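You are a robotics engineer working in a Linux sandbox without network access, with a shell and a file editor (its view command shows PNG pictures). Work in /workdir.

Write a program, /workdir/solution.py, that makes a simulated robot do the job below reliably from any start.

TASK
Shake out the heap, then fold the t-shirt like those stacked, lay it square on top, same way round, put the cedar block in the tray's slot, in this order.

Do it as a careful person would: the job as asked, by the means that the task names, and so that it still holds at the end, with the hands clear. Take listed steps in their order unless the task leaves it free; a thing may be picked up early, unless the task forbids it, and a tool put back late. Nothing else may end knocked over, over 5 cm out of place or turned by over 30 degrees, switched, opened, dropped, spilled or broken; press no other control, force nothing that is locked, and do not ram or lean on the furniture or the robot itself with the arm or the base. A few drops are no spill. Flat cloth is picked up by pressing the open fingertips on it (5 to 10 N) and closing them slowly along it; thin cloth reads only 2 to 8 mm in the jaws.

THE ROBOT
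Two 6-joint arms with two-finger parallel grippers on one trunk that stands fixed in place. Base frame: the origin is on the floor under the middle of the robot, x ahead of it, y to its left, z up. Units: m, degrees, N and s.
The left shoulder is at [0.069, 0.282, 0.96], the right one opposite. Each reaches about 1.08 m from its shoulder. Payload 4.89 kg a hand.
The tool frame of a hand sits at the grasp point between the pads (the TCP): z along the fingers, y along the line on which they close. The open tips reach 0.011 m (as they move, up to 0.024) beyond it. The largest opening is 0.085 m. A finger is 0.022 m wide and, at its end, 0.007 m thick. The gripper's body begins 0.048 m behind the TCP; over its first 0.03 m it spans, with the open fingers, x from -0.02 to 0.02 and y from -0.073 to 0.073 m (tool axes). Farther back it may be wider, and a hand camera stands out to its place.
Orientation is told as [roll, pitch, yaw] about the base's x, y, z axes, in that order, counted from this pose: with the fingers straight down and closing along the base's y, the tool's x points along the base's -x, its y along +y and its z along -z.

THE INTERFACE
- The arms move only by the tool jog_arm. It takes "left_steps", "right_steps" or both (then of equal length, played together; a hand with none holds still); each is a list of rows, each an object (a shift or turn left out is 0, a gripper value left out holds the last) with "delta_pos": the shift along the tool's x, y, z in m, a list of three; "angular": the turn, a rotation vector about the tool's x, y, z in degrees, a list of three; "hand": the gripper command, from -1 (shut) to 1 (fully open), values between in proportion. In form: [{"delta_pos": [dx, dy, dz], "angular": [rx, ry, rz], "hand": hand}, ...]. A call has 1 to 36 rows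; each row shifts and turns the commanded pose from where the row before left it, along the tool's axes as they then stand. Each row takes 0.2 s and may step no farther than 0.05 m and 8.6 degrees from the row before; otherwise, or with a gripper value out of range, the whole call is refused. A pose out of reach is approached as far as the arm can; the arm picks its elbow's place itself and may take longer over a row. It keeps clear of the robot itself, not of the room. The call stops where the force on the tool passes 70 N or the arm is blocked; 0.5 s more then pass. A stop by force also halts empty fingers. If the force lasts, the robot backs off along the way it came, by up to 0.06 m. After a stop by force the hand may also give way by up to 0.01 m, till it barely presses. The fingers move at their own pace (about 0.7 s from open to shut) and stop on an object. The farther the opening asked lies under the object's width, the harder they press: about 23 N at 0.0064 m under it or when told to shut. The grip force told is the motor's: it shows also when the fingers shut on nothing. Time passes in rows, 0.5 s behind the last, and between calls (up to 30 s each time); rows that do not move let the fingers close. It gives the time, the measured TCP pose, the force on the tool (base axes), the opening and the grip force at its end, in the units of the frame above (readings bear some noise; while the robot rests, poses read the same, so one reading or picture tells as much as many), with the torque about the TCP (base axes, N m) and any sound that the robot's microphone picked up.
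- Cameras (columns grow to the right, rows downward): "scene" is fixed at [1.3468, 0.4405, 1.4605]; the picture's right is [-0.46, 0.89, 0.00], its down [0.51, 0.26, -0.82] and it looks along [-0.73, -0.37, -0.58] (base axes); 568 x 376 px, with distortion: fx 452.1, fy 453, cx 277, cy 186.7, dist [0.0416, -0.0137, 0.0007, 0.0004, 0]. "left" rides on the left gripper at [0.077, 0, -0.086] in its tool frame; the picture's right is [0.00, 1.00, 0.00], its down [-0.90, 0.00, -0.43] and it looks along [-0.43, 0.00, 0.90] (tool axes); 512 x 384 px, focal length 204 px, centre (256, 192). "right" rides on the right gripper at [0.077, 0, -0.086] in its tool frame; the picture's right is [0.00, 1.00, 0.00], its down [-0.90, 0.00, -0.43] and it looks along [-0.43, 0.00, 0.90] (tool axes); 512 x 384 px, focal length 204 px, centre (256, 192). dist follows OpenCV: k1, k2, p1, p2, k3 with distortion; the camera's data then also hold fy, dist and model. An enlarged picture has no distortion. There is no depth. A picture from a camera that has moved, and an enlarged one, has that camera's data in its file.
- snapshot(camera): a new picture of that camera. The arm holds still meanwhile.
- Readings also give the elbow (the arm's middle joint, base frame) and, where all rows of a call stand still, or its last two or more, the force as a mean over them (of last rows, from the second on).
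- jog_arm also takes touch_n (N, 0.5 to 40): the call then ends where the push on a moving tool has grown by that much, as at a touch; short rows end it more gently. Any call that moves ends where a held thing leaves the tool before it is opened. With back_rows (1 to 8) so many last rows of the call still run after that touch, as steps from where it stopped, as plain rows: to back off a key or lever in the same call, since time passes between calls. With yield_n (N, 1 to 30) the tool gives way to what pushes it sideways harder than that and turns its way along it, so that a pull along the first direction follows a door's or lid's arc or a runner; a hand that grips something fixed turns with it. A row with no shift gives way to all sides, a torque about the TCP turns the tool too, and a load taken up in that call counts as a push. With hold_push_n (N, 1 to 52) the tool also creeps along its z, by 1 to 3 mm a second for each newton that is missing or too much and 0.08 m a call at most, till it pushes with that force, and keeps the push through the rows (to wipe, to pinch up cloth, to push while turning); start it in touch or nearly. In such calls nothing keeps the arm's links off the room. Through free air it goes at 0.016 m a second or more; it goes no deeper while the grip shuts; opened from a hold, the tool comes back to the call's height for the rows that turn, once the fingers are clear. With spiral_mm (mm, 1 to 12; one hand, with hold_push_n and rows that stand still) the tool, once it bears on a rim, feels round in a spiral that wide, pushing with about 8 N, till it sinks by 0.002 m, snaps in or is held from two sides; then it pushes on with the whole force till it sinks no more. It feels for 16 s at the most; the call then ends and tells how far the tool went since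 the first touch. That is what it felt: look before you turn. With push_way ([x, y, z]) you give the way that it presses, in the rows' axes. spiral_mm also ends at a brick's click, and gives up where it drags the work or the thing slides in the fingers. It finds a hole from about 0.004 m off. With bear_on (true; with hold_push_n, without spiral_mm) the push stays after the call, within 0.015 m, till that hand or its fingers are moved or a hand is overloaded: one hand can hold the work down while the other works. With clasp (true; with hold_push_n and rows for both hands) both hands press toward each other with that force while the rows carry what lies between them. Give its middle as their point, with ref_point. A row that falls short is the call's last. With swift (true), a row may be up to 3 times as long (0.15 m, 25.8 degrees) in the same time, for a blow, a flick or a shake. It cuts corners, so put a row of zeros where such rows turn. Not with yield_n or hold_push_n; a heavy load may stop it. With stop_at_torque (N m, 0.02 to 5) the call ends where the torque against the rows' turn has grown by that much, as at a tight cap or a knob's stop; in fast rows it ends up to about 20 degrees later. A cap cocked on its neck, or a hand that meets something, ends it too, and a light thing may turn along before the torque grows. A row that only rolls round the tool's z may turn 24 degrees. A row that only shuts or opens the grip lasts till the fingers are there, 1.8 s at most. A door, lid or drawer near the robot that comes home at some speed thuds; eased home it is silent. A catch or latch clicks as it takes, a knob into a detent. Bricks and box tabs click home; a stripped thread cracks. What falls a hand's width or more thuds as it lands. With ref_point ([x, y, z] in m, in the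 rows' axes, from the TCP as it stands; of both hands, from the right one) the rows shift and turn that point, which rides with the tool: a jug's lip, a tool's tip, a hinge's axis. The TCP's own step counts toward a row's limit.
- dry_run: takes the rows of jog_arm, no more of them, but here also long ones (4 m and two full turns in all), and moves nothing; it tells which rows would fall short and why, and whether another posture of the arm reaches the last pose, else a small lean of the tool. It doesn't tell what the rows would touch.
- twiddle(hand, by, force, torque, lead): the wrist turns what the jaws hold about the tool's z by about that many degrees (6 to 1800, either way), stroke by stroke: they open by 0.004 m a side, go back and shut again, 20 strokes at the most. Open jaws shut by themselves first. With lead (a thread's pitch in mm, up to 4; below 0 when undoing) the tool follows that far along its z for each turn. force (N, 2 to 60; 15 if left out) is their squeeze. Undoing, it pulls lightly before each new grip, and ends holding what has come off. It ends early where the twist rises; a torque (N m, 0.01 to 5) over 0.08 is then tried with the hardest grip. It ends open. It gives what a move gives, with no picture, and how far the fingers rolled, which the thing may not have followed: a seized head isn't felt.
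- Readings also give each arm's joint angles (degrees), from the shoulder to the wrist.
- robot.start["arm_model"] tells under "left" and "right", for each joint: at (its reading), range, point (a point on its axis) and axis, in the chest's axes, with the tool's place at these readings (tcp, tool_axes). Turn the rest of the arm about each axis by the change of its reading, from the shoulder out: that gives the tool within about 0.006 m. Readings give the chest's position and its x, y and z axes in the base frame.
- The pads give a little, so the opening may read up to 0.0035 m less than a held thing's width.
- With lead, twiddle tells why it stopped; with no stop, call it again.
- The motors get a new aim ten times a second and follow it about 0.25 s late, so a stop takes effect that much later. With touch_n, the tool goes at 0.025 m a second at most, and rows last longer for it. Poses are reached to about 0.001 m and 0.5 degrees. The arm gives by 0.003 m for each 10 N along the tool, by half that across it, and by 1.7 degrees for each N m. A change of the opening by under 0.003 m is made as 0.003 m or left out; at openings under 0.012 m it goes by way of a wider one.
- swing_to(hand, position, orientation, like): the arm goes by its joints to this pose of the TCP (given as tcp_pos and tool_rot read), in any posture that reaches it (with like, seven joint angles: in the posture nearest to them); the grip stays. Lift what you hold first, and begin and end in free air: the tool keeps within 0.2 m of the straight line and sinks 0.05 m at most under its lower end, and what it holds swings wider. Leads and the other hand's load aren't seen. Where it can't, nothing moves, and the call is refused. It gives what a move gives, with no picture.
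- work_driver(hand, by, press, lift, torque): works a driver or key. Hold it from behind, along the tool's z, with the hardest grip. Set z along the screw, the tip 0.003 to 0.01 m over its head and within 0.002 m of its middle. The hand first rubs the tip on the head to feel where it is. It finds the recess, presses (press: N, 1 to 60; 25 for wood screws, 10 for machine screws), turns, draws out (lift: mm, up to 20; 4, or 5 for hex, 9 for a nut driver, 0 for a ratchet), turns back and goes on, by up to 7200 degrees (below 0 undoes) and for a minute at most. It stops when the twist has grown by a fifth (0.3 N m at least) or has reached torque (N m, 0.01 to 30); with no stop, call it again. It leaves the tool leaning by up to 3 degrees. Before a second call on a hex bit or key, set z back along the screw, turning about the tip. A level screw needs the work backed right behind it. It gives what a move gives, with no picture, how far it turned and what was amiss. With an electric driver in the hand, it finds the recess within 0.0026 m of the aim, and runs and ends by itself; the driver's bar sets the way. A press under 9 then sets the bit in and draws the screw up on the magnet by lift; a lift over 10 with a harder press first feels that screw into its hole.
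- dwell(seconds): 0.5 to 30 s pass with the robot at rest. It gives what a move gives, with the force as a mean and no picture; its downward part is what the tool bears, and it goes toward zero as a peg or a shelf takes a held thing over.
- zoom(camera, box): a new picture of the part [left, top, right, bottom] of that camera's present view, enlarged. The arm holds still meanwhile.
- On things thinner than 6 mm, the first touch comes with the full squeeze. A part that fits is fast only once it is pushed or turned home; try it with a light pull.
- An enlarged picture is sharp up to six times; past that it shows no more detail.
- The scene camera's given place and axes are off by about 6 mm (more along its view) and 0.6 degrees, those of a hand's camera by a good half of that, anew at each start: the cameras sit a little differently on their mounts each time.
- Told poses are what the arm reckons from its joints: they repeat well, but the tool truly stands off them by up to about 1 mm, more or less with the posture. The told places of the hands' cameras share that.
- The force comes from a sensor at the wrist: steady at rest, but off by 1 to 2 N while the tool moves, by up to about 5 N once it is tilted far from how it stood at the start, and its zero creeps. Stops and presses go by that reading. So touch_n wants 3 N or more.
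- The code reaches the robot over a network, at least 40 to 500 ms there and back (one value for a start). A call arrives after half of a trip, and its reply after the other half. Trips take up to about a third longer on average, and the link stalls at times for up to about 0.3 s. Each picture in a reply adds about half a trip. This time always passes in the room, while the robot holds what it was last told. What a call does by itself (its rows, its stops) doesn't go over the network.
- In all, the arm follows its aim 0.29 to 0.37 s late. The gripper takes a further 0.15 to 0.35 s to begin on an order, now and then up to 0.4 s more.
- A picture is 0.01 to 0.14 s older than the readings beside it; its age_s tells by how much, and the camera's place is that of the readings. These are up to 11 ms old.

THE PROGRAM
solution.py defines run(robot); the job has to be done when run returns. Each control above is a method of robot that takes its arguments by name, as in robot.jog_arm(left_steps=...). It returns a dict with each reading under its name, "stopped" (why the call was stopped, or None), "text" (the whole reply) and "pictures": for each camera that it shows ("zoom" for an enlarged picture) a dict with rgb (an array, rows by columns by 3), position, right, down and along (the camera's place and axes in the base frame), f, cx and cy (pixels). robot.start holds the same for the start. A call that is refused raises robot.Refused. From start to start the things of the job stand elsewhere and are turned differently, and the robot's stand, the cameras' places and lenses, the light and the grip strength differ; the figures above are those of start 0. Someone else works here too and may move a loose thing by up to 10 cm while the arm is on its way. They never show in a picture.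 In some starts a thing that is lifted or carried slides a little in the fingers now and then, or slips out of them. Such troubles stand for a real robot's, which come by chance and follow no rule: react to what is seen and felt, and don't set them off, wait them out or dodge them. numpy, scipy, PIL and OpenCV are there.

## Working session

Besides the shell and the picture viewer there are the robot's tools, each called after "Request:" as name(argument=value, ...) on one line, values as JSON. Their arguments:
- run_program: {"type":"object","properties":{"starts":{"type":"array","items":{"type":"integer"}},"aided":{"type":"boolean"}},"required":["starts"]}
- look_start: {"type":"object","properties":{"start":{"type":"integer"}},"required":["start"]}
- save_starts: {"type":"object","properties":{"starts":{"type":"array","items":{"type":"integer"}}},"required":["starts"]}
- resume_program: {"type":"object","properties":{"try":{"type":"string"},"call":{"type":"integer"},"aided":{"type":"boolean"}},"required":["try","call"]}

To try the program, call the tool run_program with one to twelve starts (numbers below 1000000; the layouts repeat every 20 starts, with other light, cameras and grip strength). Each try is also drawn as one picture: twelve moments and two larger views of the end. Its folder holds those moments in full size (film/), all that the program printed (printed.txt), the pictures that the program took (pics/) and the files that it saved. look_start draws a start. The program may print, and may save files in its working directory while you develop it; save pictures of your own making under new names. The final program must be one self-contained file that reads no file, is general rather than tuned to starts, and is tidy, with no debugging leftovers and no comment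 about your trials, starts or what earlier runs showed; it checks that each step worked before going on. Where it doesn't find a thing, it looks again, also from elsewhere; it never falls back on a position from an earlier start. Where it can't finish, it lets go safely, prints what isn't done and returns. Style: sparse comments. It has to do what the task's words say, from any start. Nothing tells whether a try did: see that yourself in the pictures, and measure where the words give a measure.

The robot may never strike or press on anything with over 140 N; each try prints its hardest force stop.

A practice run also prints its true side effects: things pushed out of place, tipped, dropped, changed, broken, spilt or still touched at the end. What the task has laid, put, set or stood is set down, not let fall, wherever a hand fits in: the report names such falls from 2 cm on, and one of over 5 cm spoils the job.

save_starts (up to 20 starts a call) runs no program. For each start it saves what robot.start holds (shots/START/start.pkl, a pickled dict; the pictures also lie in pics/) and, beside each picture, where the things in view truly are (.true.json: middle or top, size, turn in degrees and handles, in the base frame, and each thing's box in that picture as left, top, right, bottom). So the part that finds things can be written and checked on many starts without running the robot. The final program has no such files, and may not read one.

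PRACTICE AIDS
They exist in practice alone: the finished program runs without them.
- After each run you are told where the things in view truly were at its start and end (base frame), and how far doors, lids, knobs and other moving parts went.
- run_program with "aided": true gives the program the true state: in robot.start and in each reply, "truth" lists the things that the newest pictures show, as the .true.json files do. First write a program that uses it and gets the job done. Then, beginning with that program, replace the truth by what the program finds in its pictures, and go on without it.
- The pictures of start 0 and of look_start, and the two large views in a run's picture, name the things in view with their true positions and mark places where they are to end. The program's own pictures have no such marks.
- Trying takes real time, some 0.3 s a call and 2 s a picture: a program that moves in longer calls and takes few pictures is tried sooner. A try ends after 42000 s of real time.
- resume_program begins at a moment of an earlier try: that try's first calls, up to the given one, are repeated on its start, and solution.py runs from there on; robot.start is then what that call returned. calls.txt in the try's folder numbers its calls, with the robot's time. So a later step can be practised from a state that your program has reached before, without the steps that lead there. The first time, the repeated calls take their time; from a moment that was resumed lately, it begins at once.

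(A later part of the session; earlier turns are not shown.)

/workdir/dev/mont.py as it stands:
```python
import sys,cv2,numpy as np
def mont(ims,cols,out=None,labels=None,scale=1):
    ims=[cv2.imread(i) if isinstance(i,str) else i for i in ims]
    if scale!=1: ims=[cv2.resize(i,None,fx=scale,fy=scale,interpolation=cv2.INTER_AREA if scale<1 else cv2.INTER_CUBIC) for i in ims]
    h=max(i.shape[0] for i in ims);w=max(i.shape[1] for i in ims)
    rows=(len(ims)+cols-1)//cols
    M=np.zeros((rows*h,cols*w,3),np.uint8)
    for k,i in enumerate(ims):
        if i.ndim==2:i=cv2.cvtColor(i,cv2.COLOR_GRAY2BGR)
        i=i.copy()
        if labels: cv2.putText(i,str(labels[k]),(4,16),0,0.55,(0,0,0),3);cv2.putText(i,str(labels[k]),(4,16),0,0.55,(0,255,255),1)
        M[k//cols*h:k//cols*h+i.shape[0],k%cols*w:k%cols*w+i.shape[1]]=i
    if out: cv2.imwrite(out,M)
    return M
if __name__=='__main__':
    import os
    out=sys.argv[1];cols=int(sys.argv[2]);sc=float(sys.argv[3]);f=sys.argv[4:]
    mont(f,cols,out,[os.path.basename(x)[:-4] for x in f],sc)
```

```bash
cd /workdir; cat dev/job.py
```

```text
class Trouble(Exception):
    """A step did not come off."""


def grip_rotation(hand, points, yaw, least_lean=0):
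    """The rotation nearest to this yaw that reaches all points; it leans only about the closing line."""
    radial = heading(points[0][:2] - vec(0.06, 0.42 * SIDE[hand]))
    options = [(abs(lean - least_lean) + 1.2 * abs(turn), yaw + turn, lean)
               for turn in range(-75, 76, 15) for lean in range(least_lean or -35, 41, 5)]
    for _, yaw, lean in sorted(options):
        R = aim(yaw, lean)
        if abs(yaw - radial) < 168 and all(reaches(hand, p - 0.024 * R[:, 2], R) for p in points):
            return R
    raise Trouble('a point is out of reach')


def turned(R, yaw=0.0, tilt=0.0):
    """R tilted ahead and then turned about the vertical."""
    return Rotation.from_euler('yz', [-tilt, yaw], degrees=True).as_matrix() @ R


def tcp(tip, R):
    """The pose that puts the middle between the fingertips at this point."""
    return tip - 0.024 * R[:, 2], R


class Job:
    def __init__(self, bot):
        self.bot, self.tee = bot, Tee()
        self.table, self.edge, self.line = 0.85, 0.6, 0.05
        self.tint = self.pile_tint = self.pile = self.pile_top = self.pile_size = self.slot = self.tray_home = None

    # Looking

    def posts(self):
        return {'left': (vec(0.72, self.line + 0.07, self.table + 0.4), aim(-5, 5)),
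                'right': (vec(0.6, self.line - 0.3, self.table + 0.33), aim(20, 10))}

    def retire(self, path=None):
        (path or self.bot.path(True)).to(self.posts(), speed=0.55, gaps=dict.fromkeys(HANDS, MAX_GAP)).play()

    def cloth(self, hand, height=0.006):
        plan = Plan(self.bot.picture(hand), self.table + height)
        patches = plan.patches(plan.like(self.tint), 0.003)
        return patches[0] if patches else None

    def look(self, path=None):
        self.retire(path)
        for hand in HANDS:
            patch = self.cloth(hand)
            if patch:
                return patch
        raise Trouble('the t-shirt is not in sight')

    def hover(self, hand, point, height):
        """A picture from straight above this point."""
        spot = vec(point[0] + 0.02, point[1], self.table + height)
        R = next((R for R in (aim(0, lean) for lean in range(0, 40, 5)) if reaches(hand, spot, R)), aim(0, 40))
        self.bot.path(True).to({hand: (spot, R)}, speed=0.5, gaps={hand: MAX_GAP}).play()
        return self.bot.picture(hand)

    def touch(self, hand, point, high, low):
        """The height at which the fingertips meet something, or None."""
        R = aim()
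        self.bot.path(True).to({hand: tcp(at(point, high + 0.05), R)}, speed=0.5, gaps={hand: 0.02}) \
            .to({hand: tcp(at(point, high), R)}, speed=0.15).play()
        free = self.bot.path().to({hand: tcp(at(point, low), R)}, speed=0.025).play(touch_n=4)
        height = self.bot.pos(hand)[2] - tip_length(0.02)
        self.bot.path().by({hand: 0.08 * UP}).play()
        return None if free else height

    def survey(self):
        self.retire()
        pics = [self.bot.picture(h) for h in HANDS]
        self.table = level_height(pics, (0.62, -0.35), (0.92, 0.35), np.arange(0.7, 1.0, 0.005))
        plan = Plan(pics[0], self.table)
        self.edge = table_edge(plan, (-0.2, 0.4))
        ahead = plan.xy[..., 0]
        things = plan.patches((np.linalg.norm(plan.tint, axis=-1) > 0.3) & plan.seen & (ahead > self.edge) & (ahead < 1.0), 0.012)
        if len(things) < 2:
            raise Trouble('the heap and the pile are not both in sight')
        heap = min(things[:3], key=lambda t: abs(t.middle[1]))
        pile = next(t for t in things if t is not heap)
        self.tint, self.pile_tint = heap.tint, pile.tint
        bare = max((vec(self.edge + 0.05, y) for y in np.arange(0, 0.21, 0.05)), key=heap.outside)
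        touched = self.touch('left', bare, self.table + 0.025, self.table - 0.025)
        if touched is None:
            raise Trouble('the table top was not felt')
        self.table = touched
        self.pile_top = self.table + 0.07
        eye = plan.eye[:2]
        self.pile = (eye + (pile.middle - eye) * 0.87, 0.0)
        self.find_pile()
        touched = self.touch('left', self.pile[0], self.table + 0.12, self.table + 0.02)
        self.pile_top = touched + 0.001 if touched else self.pile_top
        self.find_pile()
        self.tray_home = self.slot
        self.bot.log('survey', self.table, self.edge, self.tint, self.pile_tint, self.pile, self.pile_top, self.pile_size, self.slot)  # DEV

    def find_pile(self):
        for shift in ((0, -0.05), (0, -0.15), (-0.05, 0.08), (0, -0.25)):
            pic = self.hover('left', self.pile[0] + shift, 0.3)
            plan = Plan(pic, self.pile_top - 0.012)
            for patch in plan.patches(plan.like(self.pile_tint), 0.015):
                middle, size, turn = patch.box()
                rims = Plan(pic, self.table + 0.018, middle - 0.26, middle + 0.26, 0.001)
                centre, slot_turn, clearness = find_slot(rims, middle, turn, np.arange(-0.18, -0.125, 0.002))
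                if clearness > 0.15:
                    self.pile, self.pile_size, self.slot = (middle, (turn + slot_turn) / 2), size + 0.012, (centre, slot_turn)
                    return
        raise Trouble('the pile and the tray are not in sight')

    # Taking hold of cloth

    def pinch(self, spots, gap=0.034, thickness=0.002, path=None):
        """spots: hand -> (where the jaws shall meet, the way from there to the outer finger or None, rotation)."""
        bot = self.bot
        low, slide = {}, {}
        for h, (point, out, R) in spots.items():
            across = unit(R[:2, 1])
            slide[h] = np.zeros(3) if out is None else at(-gap / 2 * across * np.sign(across @ out), 0)
            rise = thickness + 0.011 * abs(R[2, 0]) + gap / 2 * abs(R[2, 1]) + 0.004
            low[h] = (at(point, self.table + rise) - slide[h] - tip_length(gap) * R[:, 2], R)
        path = path or bot.path(True)
        path.to({h: (p + 0.06 * UP, R) for h, (p, R) in low.items()}, speed=0.55, gaps=dict.fromkeys(spots, gap))
        if not path.wait(1).to(low, speed=0.15).play():
            raise Trouble('a hand did not get to the cloth')
        sink = {h: np.clip(0.0003 * (8 - bot.force(h)[2]) + (0.004 if bot.force(h)[2] < 3 else 0), -0.004, 0.0064) for h in spots}
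        path = bot.path().by({h: -sink[h] * UP for h in spots}).wait(1)
        for k in range(5, -1, -1):
            path.by({h: slide[h] / 6 for h in spots}, gaps=dict.fromkeys(spots, gap * k / 6))
        path.wait(1, dict.fromkeys(spots, 0.0)).play()
        self.check_hold(spots)

    def check_hold(self, hands):
        for h in hands:
            if self.bot.gap(h) < 0.001:
                raise Trouble('the %s hand holds no cloth' % h)

    def carry(self, path, hands=HANDS, **options):
        arrived = path.play(**options)
        self.check_hold(hands)
        if not arrived and 'touch_n' not in options:
            raise Trouble('a move with the cloth fell short')

    def pinch_edges(self, patch, points, out, inset=0.027, least_lean=0, **options):
        """Both hands clip an edge of the patch near these points."""
        spots = {}
        for h, point in points.items():
            found = patch.edge(point, out)
            if found is None:
                raise Trouble('the cloth is not where it was expected')
            point = found - inset * out
            yaw = (heading(points[OTHER[h]] - points[h]) + 90 * SIDE[h] + 180) % 360 - 180 - 90 * SIDE[h]
            spots[h] = (point, out, grip_rotation(h, [at(point, self.table)], yaw, least_lean))
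        self.pinch(spots, **options)

    def let_go(self):
        """Lay down whatever the hands still hold."""
        bot = self.bot
        holders = [h for h in HANDS if 0.001 < bot.gap(h) < 0.02]
        bot.path().by({h: max(0.0, self.table + 0.2 - bot.pos(h)[2]) * UP for h in HANDS},
                      gaps={h: MAX_GAP for h in HANDS if h not in holders}).play()
        if len(holders) == 2:
            self.lay(0.3, self.edge + 0.05, min(0.4, np.linalg.norm(bot.pos('left') - bot.pos('right')) / 2))
        elif holders:
            hand = holders[0]
            bot.path(True).to({OTHER[hand]: (vec(0.55, -0.35 * SIDE[hand], self.table + 0.33), aim())}, speed=0.4).play()
            self.trail(hand)
            bot.path().wait(2, {hand: 0.06}).by({hand: 0.1 * UP}).play()

    # Shaking out

    def shake(self, path, hands):
        for d in (0.06, -0.12, 0.12, -0.12, 0.06):
            path.by({h: vec(-0.4 * d, 0, d) for h in hands}, speed=0.7)
        return path.wait(2)

    def pair(self, x, y, height, half, tilt):
        return {h: tcp(vec(x, y + SIDE[h] * half, self.table + height), clip_pose(h, tilt, 10)) for h in HANDS}

    def span(self):
        tips = [self.bot.pos(h) + 0.024 * self.bot.rot(h)[:, 2] for h in HANDS]
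        return np.linalg.norm(tips[0] - tips[1])

    def hang(self, drop, slack, shakes):
        """Lift the cloth by both hands, draw it taut and shake it; gives half the distance between the hands."""
        bot = self.bot
        half = self.span() / 2 - 0.004
        path = bot.path(True).by(dict.fromkeys(HANDS, 0.06 * UP))
        self.carry(path.to(self.pair(0.79, self.line + 0.02, drop + 0.08, half, 45), speed=0.35))
        for k in range(max(shakes, 1)):
            pull = min(slack, 0.235 - self.span() / 2)
            if pull > 0.003:
                self.carry(bot.path().by({h: vec(0, SIDE[h] * pull, 0) for h in HANDS}, speed=0.025), touch_n=3)
            if k < shakes:
                self.carry(self.shake(bot.path(True).by({h: vec(0, -SIDE[h] * 0.005, 0) for h in HANDS}), HANDS))
        self.bot.snap('scene', 'hang')  # DEV
        return self.span() / 2 - (0 if shakes else 0.003)

    def lay(self, drop, end, half):
        """Drag the hanging cloth flat towards the robot and let go of it at x = end."""
        wide = max(0.0, half - 0.12)
        path = self.bot.path(True).to(self.pair(self.edge + 0.425 - 0.7 * wide, self.line + wide, drop, half, 65), speed=0.3)
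        self.carry(path.wait(1).to(self.pair(end, self.line, 0.022, half, 30), speed=0.28))
        path = self.bot.path(True).wait(1, dict.fromkeys(HANDS, 0.04))
        path.by(dict.fromkeys(HANDS, vec(-0.035, 0, 0.012)), speed=0.1).by(dict.fromkeys(HANDS, vec(-0.01, 0, 0.09)))
        self.retire(path)

    def trail(self, hand):
        """Shake the cloth that one hand holds and lay it out in a line across the table."""
        s = SIDE[hand]
        path = self.bot.path(True).by({hand: 0.06 * UP})
        path.to({hand: (vec(0.74, self.line, self.table + 0.47), aim(-25 * s, 60))}, speed=0.4)
        self.shake(path, [hand]).to({hand: (vec(0.73, self.line - 0.16 * s, self.table + 0.45), aim(-35 * s, 65))}, speed=0.3)
        path.to({hand: (vec(0.76, self.line + 0.02 * s, self.table + 0.24), aim(-40 * s, 40))}, speed=0.3)
        self.carry(path.to({hand: (vec(0.78, self.line + 0.23 * s, self.table + 0.06), clip_pose(hand, 0, 20))}, speed=0.3), [hand])

    def tip_spot(self, hand, patch, tip, other):
        point = patch.inward(tip, 0.02)
        yaw = (heading(other - tip) + 90 * SIDE[hand] + 180) % 360 - 180 - 90 * SIDE[hand]
        return point, None, grip_rotation(hand, [at(point, self.table)], yaw, 15)

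    def spread_by_ends(self, patch):
        ends = dict(zip(HANDS, sorted(patch.ends(), key=lambda p: -p[1])))
        self.pinch({h: self.tip_spot(h, patch, ends[h], ends[OTHER[h]]) for h in HANDS}, gap=0.045, thickness=0.004)
        self.lay(0.3, self.edge + 0.05, self.hang(0.32, 0.15, 2))

    def spread_by_lowest(self, patch):
        """Hang the shirt from one hand and take what hung lowest with the other, till two far corners are held."""
        bot = self.bot
        tip = min(patch.ends(), key=lambda p: abs(p[0] - 0.76))
        hand = 'left' if tip[1] > self.line else 'right'
        point = patch.inward(tip, 0.02)
        height = self.pile_top - self.table if point[1] > self.pile[0][1] - 0.1 else 0.0
        self.pinch({hand: (point, None, grip_rotation(hand, [at(point, self.table)], -30 * SIDE[hand]))}, gap=0.045, thickness=0.004 + height)
        for k in range(3):
            take = OTHER[hand]
            bot.path(True).to({take: (vec(0.55, 0.35 * SIDE[take], self.table + 0.33), aim())}, speed=0.5).play()
            self.trail(hand)
            bot.path(True).to({take: (vec(0.8, self.line + 0.13 * SIDE[take], self.table + 0.28), aim(0, 15))}, speed=0.5).play()
            patch, held = self.cloth(take), bot.pos(hand)[:2]
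            if patch is None:
                raise Trouble('the t-shirt is not in sight')
            tip = patch.rim[np.argmax(np.linalg.norm(patch.rim - held, axis=1) * ((patch.rim - held)[:, 1] * SIDE[take] > 0))]
            self.pinch({take: self.tip_spot(take, patch, tip, held)}, gap=0.04)
            if self.span() > 0.37 or k == 2:
                break
            bot.path().wait(2, {hand: MAX_GAP}).by({hand: 0.1 * UP}).play()
            hand = take
        self.lay(0.3, self.edge + 0.05, self.hang(0.32, 0.08, 1))

    def spread_by_hem(self, lie):
        points = sorted(lie.place([(Tee.LENGTH, s * (Tee.HALF - 0.02)) for s in (1, -1)]), key=lambda p: -p[1])
        out = unit(lie.place((Tee.LENGTH, 0)) - lie.place((Tee.LENGTH - 0.02, 0)))
        self.pinch_edges(lie.patch, dict(zip(HANDS, points)), out)
        self.lay(0.365, self.edge - 0.02, self.hang(0.365, 0.02, 1))

    def spread_by_shoulders(self, lie):
        """Lift the shirt by its shoulders and lay it face down with its collar towards the robot."""
        points = lie.place([SHOULDER, SHOULDER * (1, -1)])
        out = unit(lie.place((0, 0)) - lie.place((0.02, 0)))
        left, right = sorted(points, key=lambda p: -p[1])
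        front_up = lie.front_up(self.tint)
        collar_far = np.cross(at(out, 0), at(left - right, 0))[2] > 0
        self.pinch_edges(lie.patch, {'left': left, 'right': right}, out)
        if front_up is not None and front_up != collar_far:
            self.change_hands('left' if collar_far else 'right')
        self.lay(0.335, self.edge + 0.062, self.hang(0.335, 0.02, 1))

    def change_hands(self, far):
        """Put the shoulders down one behind the other and take them up again the other way round."""
        bot, half = self.bot, self.span() / 2 - 0.003
        middle = vec(self.edge + 0.185, self.line - 0.09)
        path = bot.path(True).by(dict.fromkeys(HANDS, 0.06 * UP))
        for turn, shift, height, tilt in ((30, 0.16, 0.27, 35), (60, 0.1, 0.16, 30), (88, 0, 0.02, 0)):
            frame, goals = axes(-SIDE[far] * turn), {}
            for h in HANDS:
                R = turned(turned(aim(-90 * SIDE[h]), -SIDE[far] * turn), tilt=max(tilt, 25 if h == far else 10))
                goals[h] = tcp(at(middle + (0, shift) + frame[:, 1] * SIDE[h] * half, self.table + height), R)
            path.to(goals, speed=0.3)
        self.carry(path)
        points = {OTHER[h]: bot.pos(h)[:2] + 0.024 * bot.rot(h)[:2, 2] for h in HANDS}
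        path = bot.path(True).wait(1, dict.fromkeys(HANDS, 0.04)).by(dict.fromkeys(HANDS, vec(0, -0.025, 0.005)), speed=0.1)
        path.by(dict.fromkeys(HANDS, 0.1 * UP))
        apart = {h: (vec(0.76, self.line - 0.05 + SIDE[h] * 0.17, self.table + 0.25), clip_pose(h, 15, 0)) for h in HANDS}
        patch = self.look(path.to(apart, speed=0.5))
        self.pinch_edges(patch, points, vec(0, -1), path=bot.path(True).to(apart, speed=0.55))

    def shake_out(self):
        """Spread the shirt again and again, till it lies flat and face down with its collar towards the robot."""
        crumpled = 0
        for attempt in range(6):
            try:
                patch = self.look()
                lie = self.tee.fit(patch)
                known = lie.misfit < 0.011
                self.bot.zoom('left', [106, 50, 406, 275], 'state')  # DEV
                shoulders = known and all(lie.free(SHOULDER * (1, s)) for s in (1, -1))
                hem = known and all(lie.free((Tee.LENGTH, s * Tee.HALF)) for s in (1, -1))
                self.bot.log('STATE misfit', lie.misfit * 1000, 'area', patch.area, 'flat', lie.flat, 'origin', lie.origin, 'd', lie.frame[:, 0], 'front', lie.front_up(self.tint), 'sh', shoulders, 'hem', hem)  # DEV
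                if known and self.ready_to_fold(lie):
                    return lie
                if shoulders:
                    self.spread_by_shoulders(lie)
                elif hem:
                    self.spread_by_hem(lie)
                else:
                    crumpled += 1
                    (self.spread_by_ends if crumpled == 1 else self.spread_by_lowest)(patch)
            except Trouble as trouble:
                print('Spreading the shirt again:', trouble)
                self.bot.log('TROUBLE', trouble)  # DEV
                self.let_go()
        raise Trouble('the t-shirt would not lie flat')

    def ready_to_fold(self, lie):
        corners = lie.place([(Tee.LENGTH, 0)])
        return (lie.past(lie.origin + np.array([(Tee.LENGTH, Tee.HALF), (Tee.LENGTH, -Tee.HALF), (0.04, 0.1), (0.04, -0.1)]) @ lie.frame.T).max() < 0.01
                and lie.frame[0, 0] > 0.97 and lie.front_up(self.tint) is False and corners[0, 0] < self.edge + 0.41)

    # Folding

    def fold_over(self, grips, way, height, turn=0.0):
        """grips: hand -> (tip on the table, its distance from the fold). Turns the flap over and lets go."""
        bot = self.bot
        start = {h: bot.rot(h) for h in grips}
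        path = bot.path()
        for angle in np.radians(np.arange(20, 181, 20)):
            share = angle / math.pi
            path.to({h: tcp(at(point + radius * (1 - math.cos(angle)) * way,
                               self.table + 0.003 + 0.85 * radius * math.sin(angle) + height[h] * share),
                            turned(start[h], tilt=turn * share)) for h, (point, radius) in grips.items()}, speed=0.15)
        self.carry(path)
        self.bot.snap('scene', 'over')  # DEV
        path = bot.path(True)
        for gap in (0.015, 0.03):
            path.by(dict.fromkeys(grips, at(0.008 * way, 0)), gaps=dict.fromkeys(grips, gap))
        path.wait(1, dict.fromkeys(grips, 0.03)).by(dict.fromkeys(grips, at(0.02 * way, 0.004)), speed=0.08)
        return self.look(path.by(dict.fromkeys(grips, 0.09 * UP)))

    def fold_side(self, lie, hand, second):
        """This hand takes the hem corner on its own side, the other one the sleeve."""
        s = SIDE[hand]
        out = s * lie.frame[:, 1]
        half = self.pile_size[1] / 2
        spots, grips = {}, {}
        for h, down, inset, width, yaw in ((hand, Tee.LENGTH - 0.02, 0.024, half - 0.008, -10 * s),
                                           (OTHER[hand], 0.125, 0.03, half - 0.002, 20 * s)):
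            spine = lie.origin + down * lie.frame[:, 0]
            found = lie.patch.edge(spine + 0.16 * out, out, 0.08)
            if found is None:
                raise Trouble('the side of the shirt is not where it was expected')
            point = found - inset * out
            radius = (point - spine) @ out - (width + 0.005)
            R = grip_rotation(h, [at(point, self.table), at(point - (2 * radius + 0.04) * out, self.table + 0.03)],
                              yaw + heading(lie.frame[:, 0]), 20)
            spots[h], grips[h] = (point, out, R), (point, radius)
        self.pinch(spots, gap=0.032)
        return self.fold_over(grips, -out, {hand: 0.014, OTHER[hand]: 0.026 if second else 0.018})

    def fold_in_half(self, patch):
        _, _, turn = patch.box()
        frame = axes(turn)
        (top, _), (bottom, _) = patch.extent(frame)
        local = patch.points @ frame
        sides = np.percentile(local[(local[:, 0] > bottom - 0.06), 1], [99, 1])
        fold = top + self.pile_size[0] + 0.012
        spots, grips = {}, {}
        for h, side in zip(HANDS, sides):
            point = patch.edge(frame @ (bottom, side - SIDE[h] * 0.03), frame[:, 0]) - 0.027 * frame[:, 0]
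            R = grip_rotation(h, [at(point, self.table)], turn - 75 * SIDE[h], 25)
            spots[h], grips[h] = (point, frame[:, 0], R), (point, point @ frame[:, 0] - fold)
        self.pinch(spots, gap=0.04, thickness=0.004)
        return self.fold_over(grips, -frame[:, 0], dict.fromkeys(HANDS, 0.036), turn=10)

    def fold(self, lie):
        patch = self.fold_side(lie, 'left', False)
        self.bot.zoom('left', [106, 50, 406, 275], 'fold1')  # DEV
        again = self.tee.fit(patch)
        self.bot.log('FOLD1', again.misfit * 1000, again.origin, again.frame[:, 0])  # DEV
        if again.misfit < 0.008 and again.frame[:, 0] @ lie.frame[:, 0] > 0.98 and np.linalg.norm(again.origin - lie.origin) < 0.03:
            lie = again
        lie.patch = patch
        patch = self.fold_side(lie, 'right', True)
        self.bot.zoom('left', [106, 50, 406, 275], 'fold2')  # DEV
        self.bot.log('FOLD2', *patch.box())  # DEV
        patch = self.fold_in_half(patch)
        self.bot.zoom('left', [106, 50, 406, 275], 'fold3')  # DEV
        self.bot.log('FOLD3', *patch.box())  # DEV
        return patch

    # Stacking

    def find_slot(self):
        centre, turn = self.slot
        pic = self.hover('left', centre + (0, 0.02), 0.3)
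        rims = Plan(pic, self.table + 0.018, centre - 0.26, centre + 0.26, 0.001)
        found, turn, clearness = find_slot(rims, centre, turn, np.arange(-0.11, 0.11, 0.002))
        if clearness < 0.15:
            raise Trouble("the tray's slot is not in sight")
        self.slot = (found, turn)

    def slide_tray(self, shift):
        """Take the slot's outer wall and slide the tray over the table."""
        bot, (centre, turn) = self.bot, self.slot
        grip, R = tcp(at(centre - (SLOT[1] + WALL) / 2 * axes(turn)[:, 1], self.table + 0.009), aim(turn))
        bot.path(True).to({'left': (grip + 0.13 * UP, R)}, speed=0.5, gaps={'left': 0.028}).wait(1).to({'left': (grip + 0.02 * UP, R)}).play()
        if bot.path().to({'left': (grip, R)}, speed=0.025).play(touch_n=6):
            bot.path().wait(1, {'left': 0.0}).play()
            if bot.gap('left') > 0.003:
                bot.path().by({'left': at(shift, 0)}, speed=0.1, ease=True).play()
                self.slot = (centre + (bot.pos('left') - grip)[:2], turn)
        bot.path().wait(1, {'left': 0.022}).by({'left': 0.16 * UP}).play()

    def over_pile(self, middle, turn, ahead, height, half, tilt):
        return {h: tcp(at(middle + axes(turn) @ (ahead, SIDE[h] * half), self.pile_top + height),
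                       turned(clip_pose(h, tilt, 25), turn)) for h in HANDS}

    def draw_tray_near(self, patch):
        """Bring the pile within reach of both hands."""
        self.find_pile()
        (middle, turn), (centre, slot_turn) = self.pile, self.slot
        corners = centre + (SLOT / 2 + WALL) * np.array([(1, -1), (-1, -1)]) @ axes(slot_turn).T
        sideways = min(0.0, patch.rim[:, 1].max() + 0.02 - corners[:, 1].min())
        for back in np.arange(0, middle[0] - self.edge - 0.075, 0.005):
            shift = vec(-back, sideways)
            if reaches('right', *self.over_pile(middle + shift, turn, self.pile_size[0] / 2 + 0.015, 0.2, 0.06, 62)['right']):
                break
        self.slide_tray(shift)
        self.pile = (middle + shift, turn)
        self.find_pile()
        self.bot.log('TRAY', shift, self.pile, self.slot)  # DEV

    def stack(self):
        """Lift the shirt by its closed edge, so that it turns front up, and drag it flat onto the pile."""
        bot = self.bot
        self.retire()
        patch = self.cloth('left', 0.015)
        middle, size, turn = patch.box()
        frame = axes(turn)
        half = size[1] / 2 - 0.027
        spots = {}
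        for h in HANDS:
            point = patch.edge(middle + frame @ (size[0] / 2, SIDE[h] * half), frame[:, 0]) - 0.028 * frame[:, 0]
            spots[h] = (point, frame[:, 0], turned(clip_pose(h, -10, 25), turn))
        self.pinch(spots, gap=0.045, thickness=0.004)
        half = self.span() / 2
        path = bot.path(True).by(dict.fromkeys(HANDS, vec(-0.03, 0, 0.08)), speed=0.15)
        lifted = self.pile_top - self.table + 0.23
        path.to({h: tcp(at(middle + frame @ (-0.03, SIDE[h] * half), self.table + lifted), turned(clip_pose(h, 40, 25), turn))
                 for h in HANDS}, speed=0.2)
        target, turn = self.pile
        reach = self.pile_size[0] / 2
        path.to(self.over_pile(target, turn, 0.02, 0.23, half, 55), speed=0.2, ease=True)
        self.carry(path.to(self.over_pile(target, turn, reach + 0.012, 0.2, half, 62), speed=0.12).wait(2))
        self.bot.snap('scene', 'pilehang')  # DEV
        self.carry(bot.path().to(self.over_pile(target, turn, -reach + 0.018, 0.022, half, 45), speed=0.15))
        self.bot.snap('scene', 'pilelaid')  # DEV
        back = at(-axes(turn)[:, 0], 0)
        path = bot.path(True).wait(1, dict.fromkeys(HANDS, 0.04)).by(dict.fromkeys(HANDS, 0.05 * back + 0.015 * UP), speed=0.08)
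        self.retire(path.by(dict.fromkeys(HANDS, 0.02 * back + 0.1 * UP)))
        plan = Plan(self.hover('left', target, 0.3), self.pile_top + 0.012)
        self.bot.zoom('left', [146, 70, 366, 235], 'stacked')  # DEV
        self.bot.snap('scene', 'stacked')  # DEV
        self.bot.log('STACKED', *plan.patches(plan.like(self.tint), 0.003)[0].box(), self.pile)  # DEV

    def return_tray(self):
        for _ in range(3):
            self.find_slot()
            shift = self.tray_home[0] - self.slot[0]
            if np.linalg.norm(shift) < 0.02:
                return
            self.slide_tray(shift)
        raise Trouble('the tray is not back in its place')

    # The block

    def locate_block(self, hand, near, floor):
        found = find_block(Plan(self.hover(hand, near, 0.22), floor + BLOCK[2] - 0.003))
        return found if found and np.linalg.norm(found[0] - near) < 0.2 else None

    def search_block(self):
        self.retire()
        views = [lambda: self.bot.picture('right'), lambda: self.bot.picture('left'),
                 lambda: self.hover('right', vec(0.8, -0.4), 0.25), lambda: self.hover('left', self.slot[0], 0.3)]
        for view in views:
            found = find_block(Plan(view(), self.table + BLOCK[2] - 0.005))
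            if found:
                return found
        raise Trouble('the cedar block is not in sight')

    def in_slot(self, middle, turn):
        centre, slot_turn = self.slot
        corners = middle + (BLOCK[:2] / 2 * np.array([(1, 1), (1, -1), (-1, 1), (-1, -1)])) @ axes(turn).T
        return (np.abs((corners - centre) @ axes(slot_turn)) < SLOT / 2 + 0.002).all()

    def move_block(self, hand, middle, turn, target, target_turn, floor):
        """The left hand takes the block by its ends, to keep clear of the pile; the right one by its sides."""
        bot = self.bot
        offset, width = (90, BLOCK[0]) if hand == 'left' else (0, BLOCK[1])
        gap = min(MAX_GAP, width + 0.03)
        R = grip_rotation(hand, [at(middle, self.table)], (turn + 90) % 180 - 90 + offset)
        grip = at(middle, self.table + 0.005) - tip_length(width) * R[:, 2]
        bot.path(True).to({hand: (grip + 0.1 * UP, R)}, speed=0.4, gaps={hand: gap}).wait(1).to({hand: (grip + 0.025 * UP, R)}).play()
        if bot.path().to({hand: (grip, R)}, speed=0.025).play(touch_n=5):
            bot.path().wait(1, {hand: width - 0.012}).play()
            if abs(bot.gap(hand) - width) < 0.008:
                R = turned(R, target_turn - ((turn + 90) % 180 - 90))
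                down = at(target, floor + 0.005) - tip_length(width) * R[:, 2]
                path = bot.path().by({hand: 0.06 * UP}, speed=0.15).to({hand: (down + 0.06 * UP, R)}, speed=0.2, ease=True)
                if path.to({hand: (down + 0.018 * UP, R)}, speed=0.12).play():
                    bot.path().by({hand: -0.03 * UP}, speed=0.025).play(touch_n=3.5)
        bot.path().wait(1, {hand: gap}).by({hand: 0.14 * UP}).play()

    def place_block(self):
        for _ in range(7):
            middle, turn = self.search_block()
            hand = 'left' if reaches('left', at(middle, self.table + 0.13), aim()) else 'right'
            if hand == 'left':
                self.find_slot()
            found = self.locate_block(hand, middle, self.table)
            if found is None:
                continue
            if self.in_slot(*found):
                return
            if hand == 'left':
                self.move_block(hand, *found, *self.slot, self.table + 0.006)
            else:
                self.move_block(hand, *found, vec(self.edge + 0.14, self.line), 0.0, self.table)
        raise Trouble('the cedar block is not in the slot')


def run(robot):
    job = Job(Bot(robot))
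    job = Job(DevBot(robot))  # DEV
    job.survey()
    lie = job.shake_out()
    patch = job.fold(lie)
    job.draw_tray_near(patch)
    job.stack()
    job.return_tray()
    job.place_block()
    job.retire()
```

```bash
cd /workdir; cat dev/devlog.py dev/build.sh dev/fake.py dev/harness.py dev/t10.py
```

```text
import pickle, time, json
class DevBot(Bot):
    def __init__(self, robot):
        super().__init__(robot)
        self.n = 0; self.k = 0; self.f = open('log.txt', 'a'); self.truth = robot.start.get('truth')
    def log(self, *a):
        f = lambda x: np.round(x, 3).tolist() if isinstance(x, (np.ndarray, float, np.floating)) else tuple(map(f, x)) if isinstance(x, tuple) else x
        print(*map(f, a), file=self.f); self.f.flush()
    def call(self, name, **args):
        t = time.time()
        r = super().call(name, **args); self.n += 1
        if r.get('truth'): self.truth = r['truth']
        if name not in ('snapshot', 'zoom'):
            s = self.state
            n = max(len(args.get('left_steps', [])), len(args.get('right_steps', [])))
            self.log('#%d %s n=%d t=%.1f real=%.0f' % (self.n, name, n, s['clock'], time.time() - t), (r.get('stopped') or '')[:60], {k: v for k, v in args.items() if 'steps' not in k} or '',
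                     *['| %s %s %s F%s g%.4f' % (h[0], np.round(s[h + '_tcp_pos'], 3).tolist(), np.round(s[h + '_tool_rot']).astype(int).tolist(), s[h + '_force'], s[h + '_finger_gap']) for h in HANDS if h + '_steps' in args or name != 'jog_arm'])
            for line in r['text'].split('\n'):
                if line and not line.startswith(('left_', 'right_', 'clock', 'chest')) and 'joints allow' not in line and 'as much as was asked' not in line: self.log('     !', line[:200])
            t = self.shirt()
            if t and r.get('truth'): self.log('     T', t['own_corners'], t['neck'], t['lies_open'], t['top_z'])
        return r
    def shirt(self):
        for t in self.truth or []:
            if 'lies_open' in t: return t
    def thing(self, name):
        for t in self.truth or []:
            if name in t['name']: return t
    def keep(self, pic, tag):
        self.k += 1
        name = 'p%02d_%s' % (self.k, tag)
        cv2.imwrite(name + '.png', pic['rgb'][:, :, ::-1])
        d = {k: (v.tolist() if isinstance(v, np.ndarray) else v) for k, v in pic.items() if k != 'rgb'}
        d['truth'] = self.shirt(); d['state'] = {k: v for k, v in self.state.items() if k.startswith(('left_', 'right_'))}
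        json.dump(d, open(name + '.json', 'w'))
        self.log('   #%d pic' % self.n, name)
        return pic
    def picture(self, camera):
        return self.snap(camera, 'look')
    def snap(self, cam, tag):
        return self.keep(self.call('snapshot', camera=cam)['pictures'][cam], tag + '_' + cam)
    def zoom(self, cam, box, tag):
        return self.keep(self.call('zoom', camera=cam, box=box)['pictures']['zoom'], tag + '_z' + cam)

def start_no(robot):
    xs = [1.3468, 1.322, 1.2621, 0.9779, 0.7984, 0.854, 1.6986, 1.2011, 1.3075, 1.0863, 0.8162, 0.7302, 1.3605, 0.8358, 1.1151, 1.2305, 0.7973, 1.0562, 1.1271, 1.3938]
    return int(np.argmin(np.abs(np.array(xs) - robot.start['pictures']['scene']['position'][0])))
#!/bin/sh
cd /workdir; cat dev/core.py dev/devlog.py dev/see.py dev/job.py "$@" > solution.py; python3 -m py_compile solution.py && rm -rf __pycache__
"""Kinematics-only stand-in: checks row limits, reach and hand clearance."""
import sys,pickle,os,json
sys.path.insert(0,'/workdir/dev')
from tools import *
class Refused(Exception): pass
class Fake:
    Refused=Refused
    def __init__(s,n=0,truth=None,render=None):
        s.start=pickle.load(open(f'/workdir/shots/{n}/start.pkl','rb'))
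        T={}
        for c in ['scene','left','right']:
            for t in json.load(open(f'/workdir/shots/{n}/pics/000_{c}.true.json'))['things']: T[t['name']]=t
        s.start['truth']=list(T.values());s.truthf=truth;s.render=render
        s.arm={h:Arm(h) for h in ('left','right')};s.t=0
        s.q={h:np.array(s.start[h+'_joint angles'])[[0,1,3,4,5,6]] for h in s.arm}
        s.p={h:np.array(s.start[h+'_tcp_pos']) for h in s.arm};s.R={h:rpy(*s.start[h+'_tool_rot']) for h in s.arm}
        s.g={h:0.085 for h in s.arm};s.n=0
    def reply(s):
        r={'stopped':None,'text':'','clock':s.t,'pictures':{}}
        for h in s.arm:
            r[h+'_tcp_pos']=s.p[h].tolist();r[h+'_tool_rot']=Rot.from_matrix(s.R[h]@R0).as_euler('xyz',degrees=True).tolist()
            r[h+'_force']=[0,0,0];r[h+'_finger_gap']=max(s.g[h],0.005);r[h+'_joint angles']=np.insert(s.q[h],2,0).tolist();r[h+'_grasp_force']=0;r[h+'_wrist_torque']=[0,0,0]
        r['truth']=s.truthf(s) if s.truthf else s.start['truth']
        return r
    def caps(s,h):
        p,R,pts,ax=s.arm[h].fk(s.q[h]);w=p-0.242*R[:,2]
        return [(p+0.015*R[:,2],p-0.04*R[:,2],0.02),(p-0.07*R[:,2],w,0.05),(w,pts[4],0.055),(pts[4],pts[3],0.055),(pts[3],pts[2],0.055),(p+R@[0.07,0,-0.09],p+R@[0.03,0,-0.1],0.025)]
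    def jog_arm(s,left_steps=None,right_steps=None,swift=False,**k):
        S={h:v for h,v in (('left',left_steps),('right',right_steps)) if v}
        n=len(next(iter(S.values())));assert n<=36 and all(len(v)==n for v in S.values());s.n+=1
        warn={}
        for i in range(n):
            for h,v in S.items():
                d=np.array(v[i].get('delta_pos',[0,0,0]));a=np.array(v[i].get('angular',[0,0,0]))
                assert np.linalg.norm(d)<=(0.15 if swift else 0.05) and np.linalg.norm(a)<=(25.8 if swift else 8.6),(d,a)
                s.p[h]=s.p[h]+s.R[h]@d;s.R[h]=s.R[h]@Rot.from_rotvec(a,degrees=True).as_matrix()
                if 'hand' in v[i]: s.g[h]=(v[i]['hand']+1)/2*0.085
                q,e=s.arm[h].ik(s.p[h],s.R[h],s.q[h],30)
                if np.abs(q-s.q[h]).max()>(45 if swift else 25): warn[h+' jump']=(i,np.round(q-s.q[h]))
                s.q[h]=q
                if e>1e-3 or q[2]<10: warn[h+' reach']=(i,np.round(s.p[h],3),round(e,3),np.round(q))
                if abs(q[4])<15 or abs(q[4])>165: warn[h+' wrist']=(i,np.round(q))
                for j,(a_,b_,r) in enumerate(s.caps(h)[1:]):
                    for c in (a_,b_):
                        if c[0]+r>0.605 and c[2]-r<0.85: warn[h+' table']=(i,j,np.round(c,3))
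            t=np.linspace(0,1,8)[:,None]
            m=min(np.linalg.norm((a+t*(b-a))[:,None]-(c+t*(d-c))[None],axis=2).min()-r1-r2 for a,b,r1 in s.caps('left') for c,d,r2 in s.caps('right'))
            if m<0.03: warn['arms']=(i,round(m,3))
        if warn: print('WARN call',s.n,warn)
        s.t+=0.2*n+0.8
        return s.reply()
    def dwell(s,seconds):
        s.t+=seconds+0.3;s.n+=1;return s.reply()
    def snapshot(s,camera):
        s.t+=0.4;s.n+=1;p=dict(s.start['pictures'][camera])
        if camera!='scene':
            R=s.R[camera];p.update(position=s.p[camera]+R@[0.077,0,-0.086],right=R@[0,1,0],down=R@[-0.9023,0,-0.4311],along=R@[-0.4311,0,0.9023])
        if s.render: p['rgb']=s.render(s,p)
        return {'stopped':None,'text':'','pictures':{camera:p}}
    def zoom(s,camera,box):
        p=s.snapshot(camera)['pictures'][camera];k=512/(box[2]-box[0])
        p.update(f=p['f']*k,cx=(p['cx']-box[0])*k,cy=(p['cy']-box[1])*k)
        if s.render: p['rgb']=s.render(s,p)
        return {'stopped':None,'text':'','pictures':{'zoom':p}}
def loadsol(path='/workdir/solution.py'):
    import importlib.util
    sp=importlib.util.spec_from_file_location('sol',path);m=importlib.util.module_from_spec(sp);sp.loader.exec_module(m);return m
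import os; os.makedirs('/tmp/fk',exist_ok=True); os.chdir('/tmp/fk')
from fake import *
S=loadsol(); vec=S.vec
np.set_printoptions(precision=3,suppress=True,linewidth=170)
base=load('/workdir/runs/005_start7/p15_flat_left.png')
def synth(polys,z=0.856,printat=None):
    c=dict(base); im=np.zeros_like(base['rgb']); im[:]=(205,170,130)
    for P in polys: cv2.fillPoly(im,[np.round((project(c,np.c_[P,np.full(len(P),z)])-0.5)*16).astype(np.int32)],(190,145,58),cv2.LINE_AA,4)
    if printat is not None: cv2.circle(im,tuple(int(v) for v in project(c,np.r_[printat,z])),10,(220,220,220),-1)
    c['rgb']=im; return c
def tee(o,turn): return vec(*o)+S.Tee.OUTLINE@S.axes(turn).T
def rect(x0,x1,y0,y1): return np.array([(x0,y0),(x1,y0),(x1,y1),(x0,y1)])
class B(S.Bot):
    queue=[]
    def picture(s,cam): return s.queue.pop(0) if len(s.queue)>1 else s.queue[0]
    def log(s,*a): print(*a)
    def snap(s,*a): pass
    def zoom(s,*a): pass
def job(*pics):
    F=Fake(0); b=B(F); b.queue=list(pics); J=S.Job(b); J.tint=vec(0.085,-0.62); J.pile_tint=vec(-0.44,-0.06)
    J.pile=(vec(0.782,0.549),-3.0); J.pile_top=0.919; J.pile_size=vec(0.197,0.18); J.slot=J.tray_home=(vec(0.772,0.398),-4.0); J.retire(); F.t=0
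    return J,F
def real(s,p): return load(glob.glob(f'/workdir/runs/005_start{s}/{p}*left.png')[0])
from harness import *
def case(name,pics,f):
    print('==',name); J,F=job(*pics)
    try: f(J)
    except S.Trouble as e: print('TROUBLE',e)
    print('   t=%.1f calls=%d'%(F.t,F.n))
lie=lambda J:J.tee.fit(J.look())
case('ends',[load('/workdir/runs/004_start1/pics/003_right.png')],lambda J:J.spread_by_ends(J.look()))
case('lowest',[real(8,'p12')],lambda J:J.spread_by_lowest(J.look()))
case('hem',[real(2,'p15')],lambda J:J.spread_by_hem(lie(J)))
case('hem2',[real(2,'p12')],lambda J:J.spread_by_hem(lie(J)))
case('diag',[real(1,'p12')],lambda J:J.spread_by_shoulders(lie(J)))
side=synth([tee((0.785,-0.07),90)])
case('far up',[synth([tee((0.95,0.05),180)],printat=(0.82,0.05))],lambda J:J.spread_by_shoulders(lie(J)))
case('far down',[synth([tee((0.95,0.05),180)]),side],lambda J:J.spread_by_shoulders(lie(J)))
case('near up',[synth([tee((0.61,0.05),0)],printat=(0.74,0.05)),side],lambda J:J.spread_by_shoulders(lie(J)))
T=tee((0.605,0.05),0); H=T.copy(); H[:,1]=np.minimum(H[:,1],0.138); H2=H.copy(); H2[:,1]=np.maximum(H2[:,1],-0.038)
case('fold',[synth([T]),synth([H]),synth([H2]),synth([rect(0.605,0.805,-0.038,0.138)])],lambda J:J.fold(lie(J)))
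def st(J):
    J.pile=(vec(0.73,0.35),6.0); J.stack()
case('stack',[synth([rect(0.605,0.805,-0.038,0.138)])],st)
case('tray',[side],lambda J:J.slide_tray(vec(-0.05,-0.2)))
case('letgo',[side],lambda J:J.let_go())
```

```bash
cd /workdir; cat dev/tools.py dev/lib.py; cat dev/e3.py; ls runs/005_start2; ls runs/007_start0
```

```text
import json,pickle,glob,os,sys
import numpy as np,cv2
from scipy.spatial.transform import Rotation as Rot
sys.path.insert(0,'/workdir/dev')
from mont import mont
R0=np.diag([-1.,1,-1])
def rpy(r=0,p=0,y=0): return Rot.from_euler('xyz',[r,p,y],degrees=True).as_matrix()@R0
def load(path):
    d=json.load(open(path[:-4]+'.json'))
    for k in ('position','right','down','along'): d[k]=np.array(d[k])
    d['rgb']=cv2.imread(path)[:,:,::-1].copy()
    return d
def project(c,P):
    Q=np.asarray(P,float)-c['position']
    z=Q@c['along'];x=Q@c['right']/z;y=Q@c['down']/z
    if c.get('dist') is not None:
        k1,k2,p1,p2,k3=c['dist'];r2=x*x+y*y;g=1+k1*r2+k2*r2**2+k3*r2**3
        x,y=x*g+2*p1*x*y+p2*(r2+2*x*x),y*g+p1*(r2+2*y*y)+2*p2*x*y
    return np.stack([c['cx']+c['f']*x,c['cy']+c.get('fy',c['f'])*y],-1)
def ortho(c,z=0.85,x0=0.5,x1=1.25,y0=-0.45,y1=0.75,res=0.001,grid=True):
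    X,Y=np.meshgrid(np.arange(x1,x0,-res),np.arange(y1,y0,-res),indexing='ij')
    uv=project(c,np.stack([X,Y,np.full_like(X,z)],-1)).astype(np.float32)
    im=cv2.remap(c['rgb'],uv[...,0]-0.5,uv[...,1]-0.5,cv2.INTER_LINEAR)[:,:,::-1].copy()
    if grid:
        for x in np.arange(np.ceil(x0*10)/10,x1,0.1):
            v=int(round((x1-x)/res));im[v:v+1,::4]=(255,0,0);cv2.putText(im,'%.1f'%x,(2,v-2),0,0.4,(255,0,0),1)
        for y in np.arange(np.ceil(y0*10)/10,y1,0.1):
            u=int(round((y1-y)/res));im[::4,u:u+1]=(255,0,0);cv2.putText(im,'%.1f'%y,(u+2,im.shape[0]-4),0,0.4,(255,0,0),1)
    return im
M=pickle.load(open('/workdir/shots/0/start.pkl','rb'))['arm_model']
class Arm:
    def __init__(s,h):
        m=M[h];k=[0,1,3,4,5,6]
        s.at=np.array(m['at'])[k];s.rng=np.array(m['range'])[k];s.pt=np.array(m['point'])[k]+[0,0,0.96];s.ax=np.array(m['axis'])[k]
        s.ax/=np.linalg.norm(s.ax,axis=1)[:,None]
        s.tcp=np.array(m['tcp'])+[0,0,0.96];s.R=np.array(m['tool_axes']).T
    def fk(s,q):
        R=np.eye(3);t=np.zeros(3);pts=[];axs=[]
        for i in range(6):
            p=R@s.pt[i]+t;a=R@s.ax[i];pts.append(p);axs.append(a)
            D=Rot.from_rotvec(a*np.radians(q[i]-s.at[i])).as_matrix()
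            R=D@R;t=D@(t-p)+p
        return R@s.tcp+t,R@s.R,np.array(pts),np.array(axs)
    def ik(s,p,R,q=None,it=60):
        q=(s.at if q is None else np.array(q,float)).copy()
        for _ in range(it):
            p0,R1,pts,axs=s.fk(q)
            e=np.r_[p-p0,0.3*Rot.from_matrix(R@R1.T).as_rotvec()]
            if np.linalg.norm(e)<1e-4:break
            J=np.r_[np.cross(axs,p0-pts).T,0.3*axs.T]
            d=np.degrees(J.T@np.linalg.solve(J@J.T+1e-4*np.eye(6),e))
            d*=min(1,12/np.abs(d).max())
            q=np.clip(q+d,s.rng[:,0],s.rng[:,1])
        return q,np.linalg.norm(e)
import sys,time; sys.path.insert(0,'/workdir/dev')
from tools import *
exec(open('/workdir/dev/core.py').read()+open('/workdir/dev/see.py').read())
np.set_printoptions(precision=3,suppress=True,linewidth=170)
YEL=vec(0.085,-0.62)
class Draw:
    def __init__(s,c,z=0.855,x0=0.53,x1=1.1,y0=-0.3,y1=0.42,res=0.0015):
        s.im=ortho(c,z,x0,x1,y0,y1,res); s.k=(x1,y1,res)
    def px(s,p): x1,y1,r=s.k; p=np.asarray(p); return np.round(np.stack([(y1-p[...,1])/r,(x1-p[...,0])/r],-1)).astype(np.int32)
    def line(s,P,col,closed=True): cv2.polylines(s.im,[s.px(P)],closed,col,1,cv2.LINE_AA)
    def dot(s,p,col,r=4): cv2.circle(s.im,tuple(int(v) for v in s.px(p)),r,col,1,cv2.LINE_AA)
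    def text(s,t,k=0): cv2.putText(s.im,t,(30,30+16*k),0,0.5,(0,0,0),3);cv2.putText(s.im,t,(30,30+16*k),0,0.5,(255,255,255),1)
    def lie(s,L):
        O=L.tee.OUTLINE; P=np.vstack([np.linspace(a,b,10) for a,b in zip(O,np.roll(O,-1,0))]); s.line(L.place(P),(255,0,0))
        for o in ((0.04,0.12),(0.04,-0.12),(0.385,0.141),(0.385,-0.141)): s.dot(L.place(o),(0,160,0) if L.free(o) else (0,0,255),6)

TABLE = 0.85
def pinch(b, spots, gap=0.04, press=7, own=False):
    """spots: hand -> (xy, yaw, lean)"""
    above, low = {}, {}
    for h, (xy, yaw, lean) in spots.items():
        R = aim(yaw, lean)
        tip = at(xy, TABLE + 0.008 + 0.011 * math.sin(math.radians(lean)))
        low[h] = (tip - R[:, 2] * tip_length(gap), R)
        above[h] = (low[h][0] + vec(0, 0, 0.05), R)
    b.path(True).to(above, speed=0.5, gaps={h: gap for h in spots}).to(low, speed=0.12).play()
    p = b.path()
    if own:
        p.by({h: vec(0, 0, -0.008) for h in spots})
        for g in (0.75, 0.5, 0.25, 0): p.wait(1, {h: g * gap for h in spots})
        p.play()
    else:
        p.wait(2, {h: gap for h in spots})
        for g in (0.75, 0.5, 0.25, 0): p.wait(1, {h: g * gap for h in spots})
        p.play(hold_push_n=press)

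def corners(b):
    return np.array(b.shirt()['own_corners'])

def shake(b, hands):
    p = b.path(True)
    for d in (0.06, -0.1, 0.1, -0.06):
        p.by({h: vec(-0.3 * d, 0, d) for h in hands}, speed=0.7)
    p.wait(3).play()

def run(robot):
    b = DevBot(robot); s = start_no(robot)
    off = {0: (0, 0), 1: (0, 0), 2: (0.03, 0.03), 3: (-0.03, -0.03), 7: (0.03, -0.04), 8: (-0.03, 0.03)}.get(s, (0, 0))
    own = s in (2, 7, 8)
    c = vec(*b.shirt()['centre'][:2]) + off
    VIEW = {h: (vec(0.62, 0.06 + SIDE[h] * 0.27, 1.17), aim(-SIDE[h] * 50, 20)) for h in HANDS}
    b.path(True).to({'left': (at(c, 1.03), aim(-15, 5)), 'right': VIEW['right']}, speed=0.5).to({'left': (at(c, 0.91), None)}, speed=0.25).wait(1, {'left': 0}).play()
    held = {}
    for hold, z in (('left', 1.36), ('right', 1.46)):
        take = OTHER[hold]; sg = SIDE[hold]
        top = vec(0.75, 0.03, z)
        R = aim(-sg * 25, 55 if z < 1.4 else 80)
        p = b.path(True)
        if hold == 'right':
            p.by({'right': vec(0, 0, 0.1)}, gaps={'left': 0.085})
        p.to({hold: (top, R), take: VIEW[take]}, speed=0.4).play()
        shake(b, [hold])
        b.snap(take, 'hang'); b.snap('scene', 'hang')
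        C = corners(b); k = int(np.argmin(C[:, 2])); L = z - C[k, 2]
        b.log('lowest', k, 'L', L, 'dists', np.linalg.norm(C - top, axis=1))
        p = b.path(True).to({hold: (vec(0.78, 0.06 - sg * 0.08, TABLE + L + 0.01), aim(-sg * 25, 50 if z < 1.4 else 70))}, speed=0.3)
        p.to({hold: (vec(0.76, 0.06 + sg * 0.2, TABLE + L - 0.17), aim(-sg * 15, 35 if z < 1.4 else 45)), take: (vec(0.76, 0.06 - sg * 0.17, 1.07), aim(-sg * -20, 5))}, speed=0.25).play()
        b.snap(take, 'tip'); b.snap('scene', 'tip')
        tip = corners(b)[k]
        d = unit(b.pos(hold)[:2] - tip[:2])
        pinch(b, {take: (tip[:2] + 0.022 * d, 0, 10)}, own=own)
        held[take] = k
        b.snap(take, 'pinched')
    b.path(True).by({'left': vec(0, 0, 0.08)}).to({h: (vec(0.78, 0.06 + SIDE[h] * (L / 2 - 0.055), 1.28), aim(-SIDE[h] * 10, 45)) for h in HANDS}, speed=0.35).play()
    b.path().by({h: vec(0, SIDE[h] * 0.055, 0) for h in HANDS}, rows=6).play(touch_n=3)
    shake(b, HANDS)
    b.snap('scene', 'diag')
    low = 1.28 - corners(b)[:, 2].min()
    ys = {h: b.pos(h)[1] - SIDE[h] * 0.005 for h in HANDS}
    p = b.path(True).to({h: (vec(0.95, ys[h], TABLE + low + 0.02), aim(-SIDE[h] * 10, 55)) for h in HANDS}, speed=0.3)
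    p.to({h: (vec(0.64, ys[h], TABLE + 0.05), aim(0, 30)) for h in HANDS}, speed=0.3).wait(2, {h: 0.05 for h in HANDS})
    p.by({h: vec(-0.03, 0, 0.06) for h in HANDS}).to({'left': (vec(0.72, 0.12, 1.25), aim(-5, 5)), 'right': (vec(0.6, -0.25, 1.2), aim(20, 10))}, speed=0.5, gaps={h: 0.085 for h in HANDS}).play()
    b.snap('left', 'diaglaid'); b.snap('scene', 'diaglaid')
    C = corners(b); mid = vec(*b.shirt()['centre'][:2])
    ks = sorted((2, 3), key=lambda k: -C[k, 1])
    spots = {}
    for h, k in zip(HANDS, ks):
        xy = C[k, :2] + 0.022 * unit(mid - C[k, :2])
        spots[h] = (xy, -SIDE[h] * 15, 10 if xy[0] < 0.85 else 35)
    pinch(b, spots, own=own)
    b.path(True).by({h: vec(0, 0, 0.08) for h in HANDS}).to({h: (vec(0.78, 0.06 + SIDE[h] * 0.17, 1.33), aim(-SIDE[h] * 10, 50)) for h in HANDS}, speed=0.35).play()
    b.path().by({h: vec(0, SIDE[h] * 0.11, 0) for h in HANDS}, rows=11).play(touch_n=3)
    shake(b, HANDS)
    b.snap('scene', 'sleeves')
    low = 1.33 - corners(b)[:, 2].min()
    ys = {h: b.pos(h)[1] - SIDE[h] * 0.005 for h in HANDS}
    p = b.path(True).to({h: (vec(0.96, ys[h], TABLE + low + 0.02), aim(-SIDE[h] * 10, 60)) for h in HANDS}, speed=0.3)
    p.to({h: (vec(0.66, ys[h], TABLE + 0.04), aim(0, 30)) for h in HANDS}, speed=0.3).wait(2, {h: 0.05 for h in HANDS})
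    p.by({h: vec(-0.03, 0, 0.06) for h in HANDS}).to({'left': (vec(0.72, 0.12, 1.25), aim(-5, 5)), 'right': (vec(0.6, -0.25, 1.2), aim(20, 10))}, speed=0.5, gaps={h: 0.085 for h in HANDS}).play()
    b.snap('left', 'flat'); b.zoom('left', [116, 60, 396, 270], 'flat'); b.snap('scene', 'flat')
calls.txt
film
film.png
log.txt
p01_hang_right.json
p01_hang_right.png
p02_hang_scene.json
p02_hang_scene.png
p03_tip_right.json
p03_tip_right.png
p04_tip_scene.json
p04_tip_scene.png
p05_pinched_right.json
p05_pinched_right.png
p06_hang_left.json
p06_hang_left.png
p07_hang_scene.json
p07_hang_scene.png
p08_tip_left.json
p08_tip_left.png
p09_tip_scene.json
p09_tip_scene.png
p10_pinched_left.json
p10_pinched_left.png
p11_diag_scene.json
p11_diag_scene.png
p12_diaglaid_left.json
p12_diaglaid_left.png
p13_diaglaid_scene.json
p13_diaglaid_scene.png
p14_sleeves_scene.json
p14_sleeves_scene.png
p15_flat_left.json
p15_flat_left.png
p16_flat_zleft.json
p16_flat_zleft.png
p17_flat_scene.json
p17_flat_scene.png
pics
printed.txt
solution.py
calls.txt
film
film.png
log.txt
p01_rim_scene.json
p01_rim_scene.png
p02_pulled_scene.json
p02_pulled_scene.png
pics
printed.txt
solution.py
```

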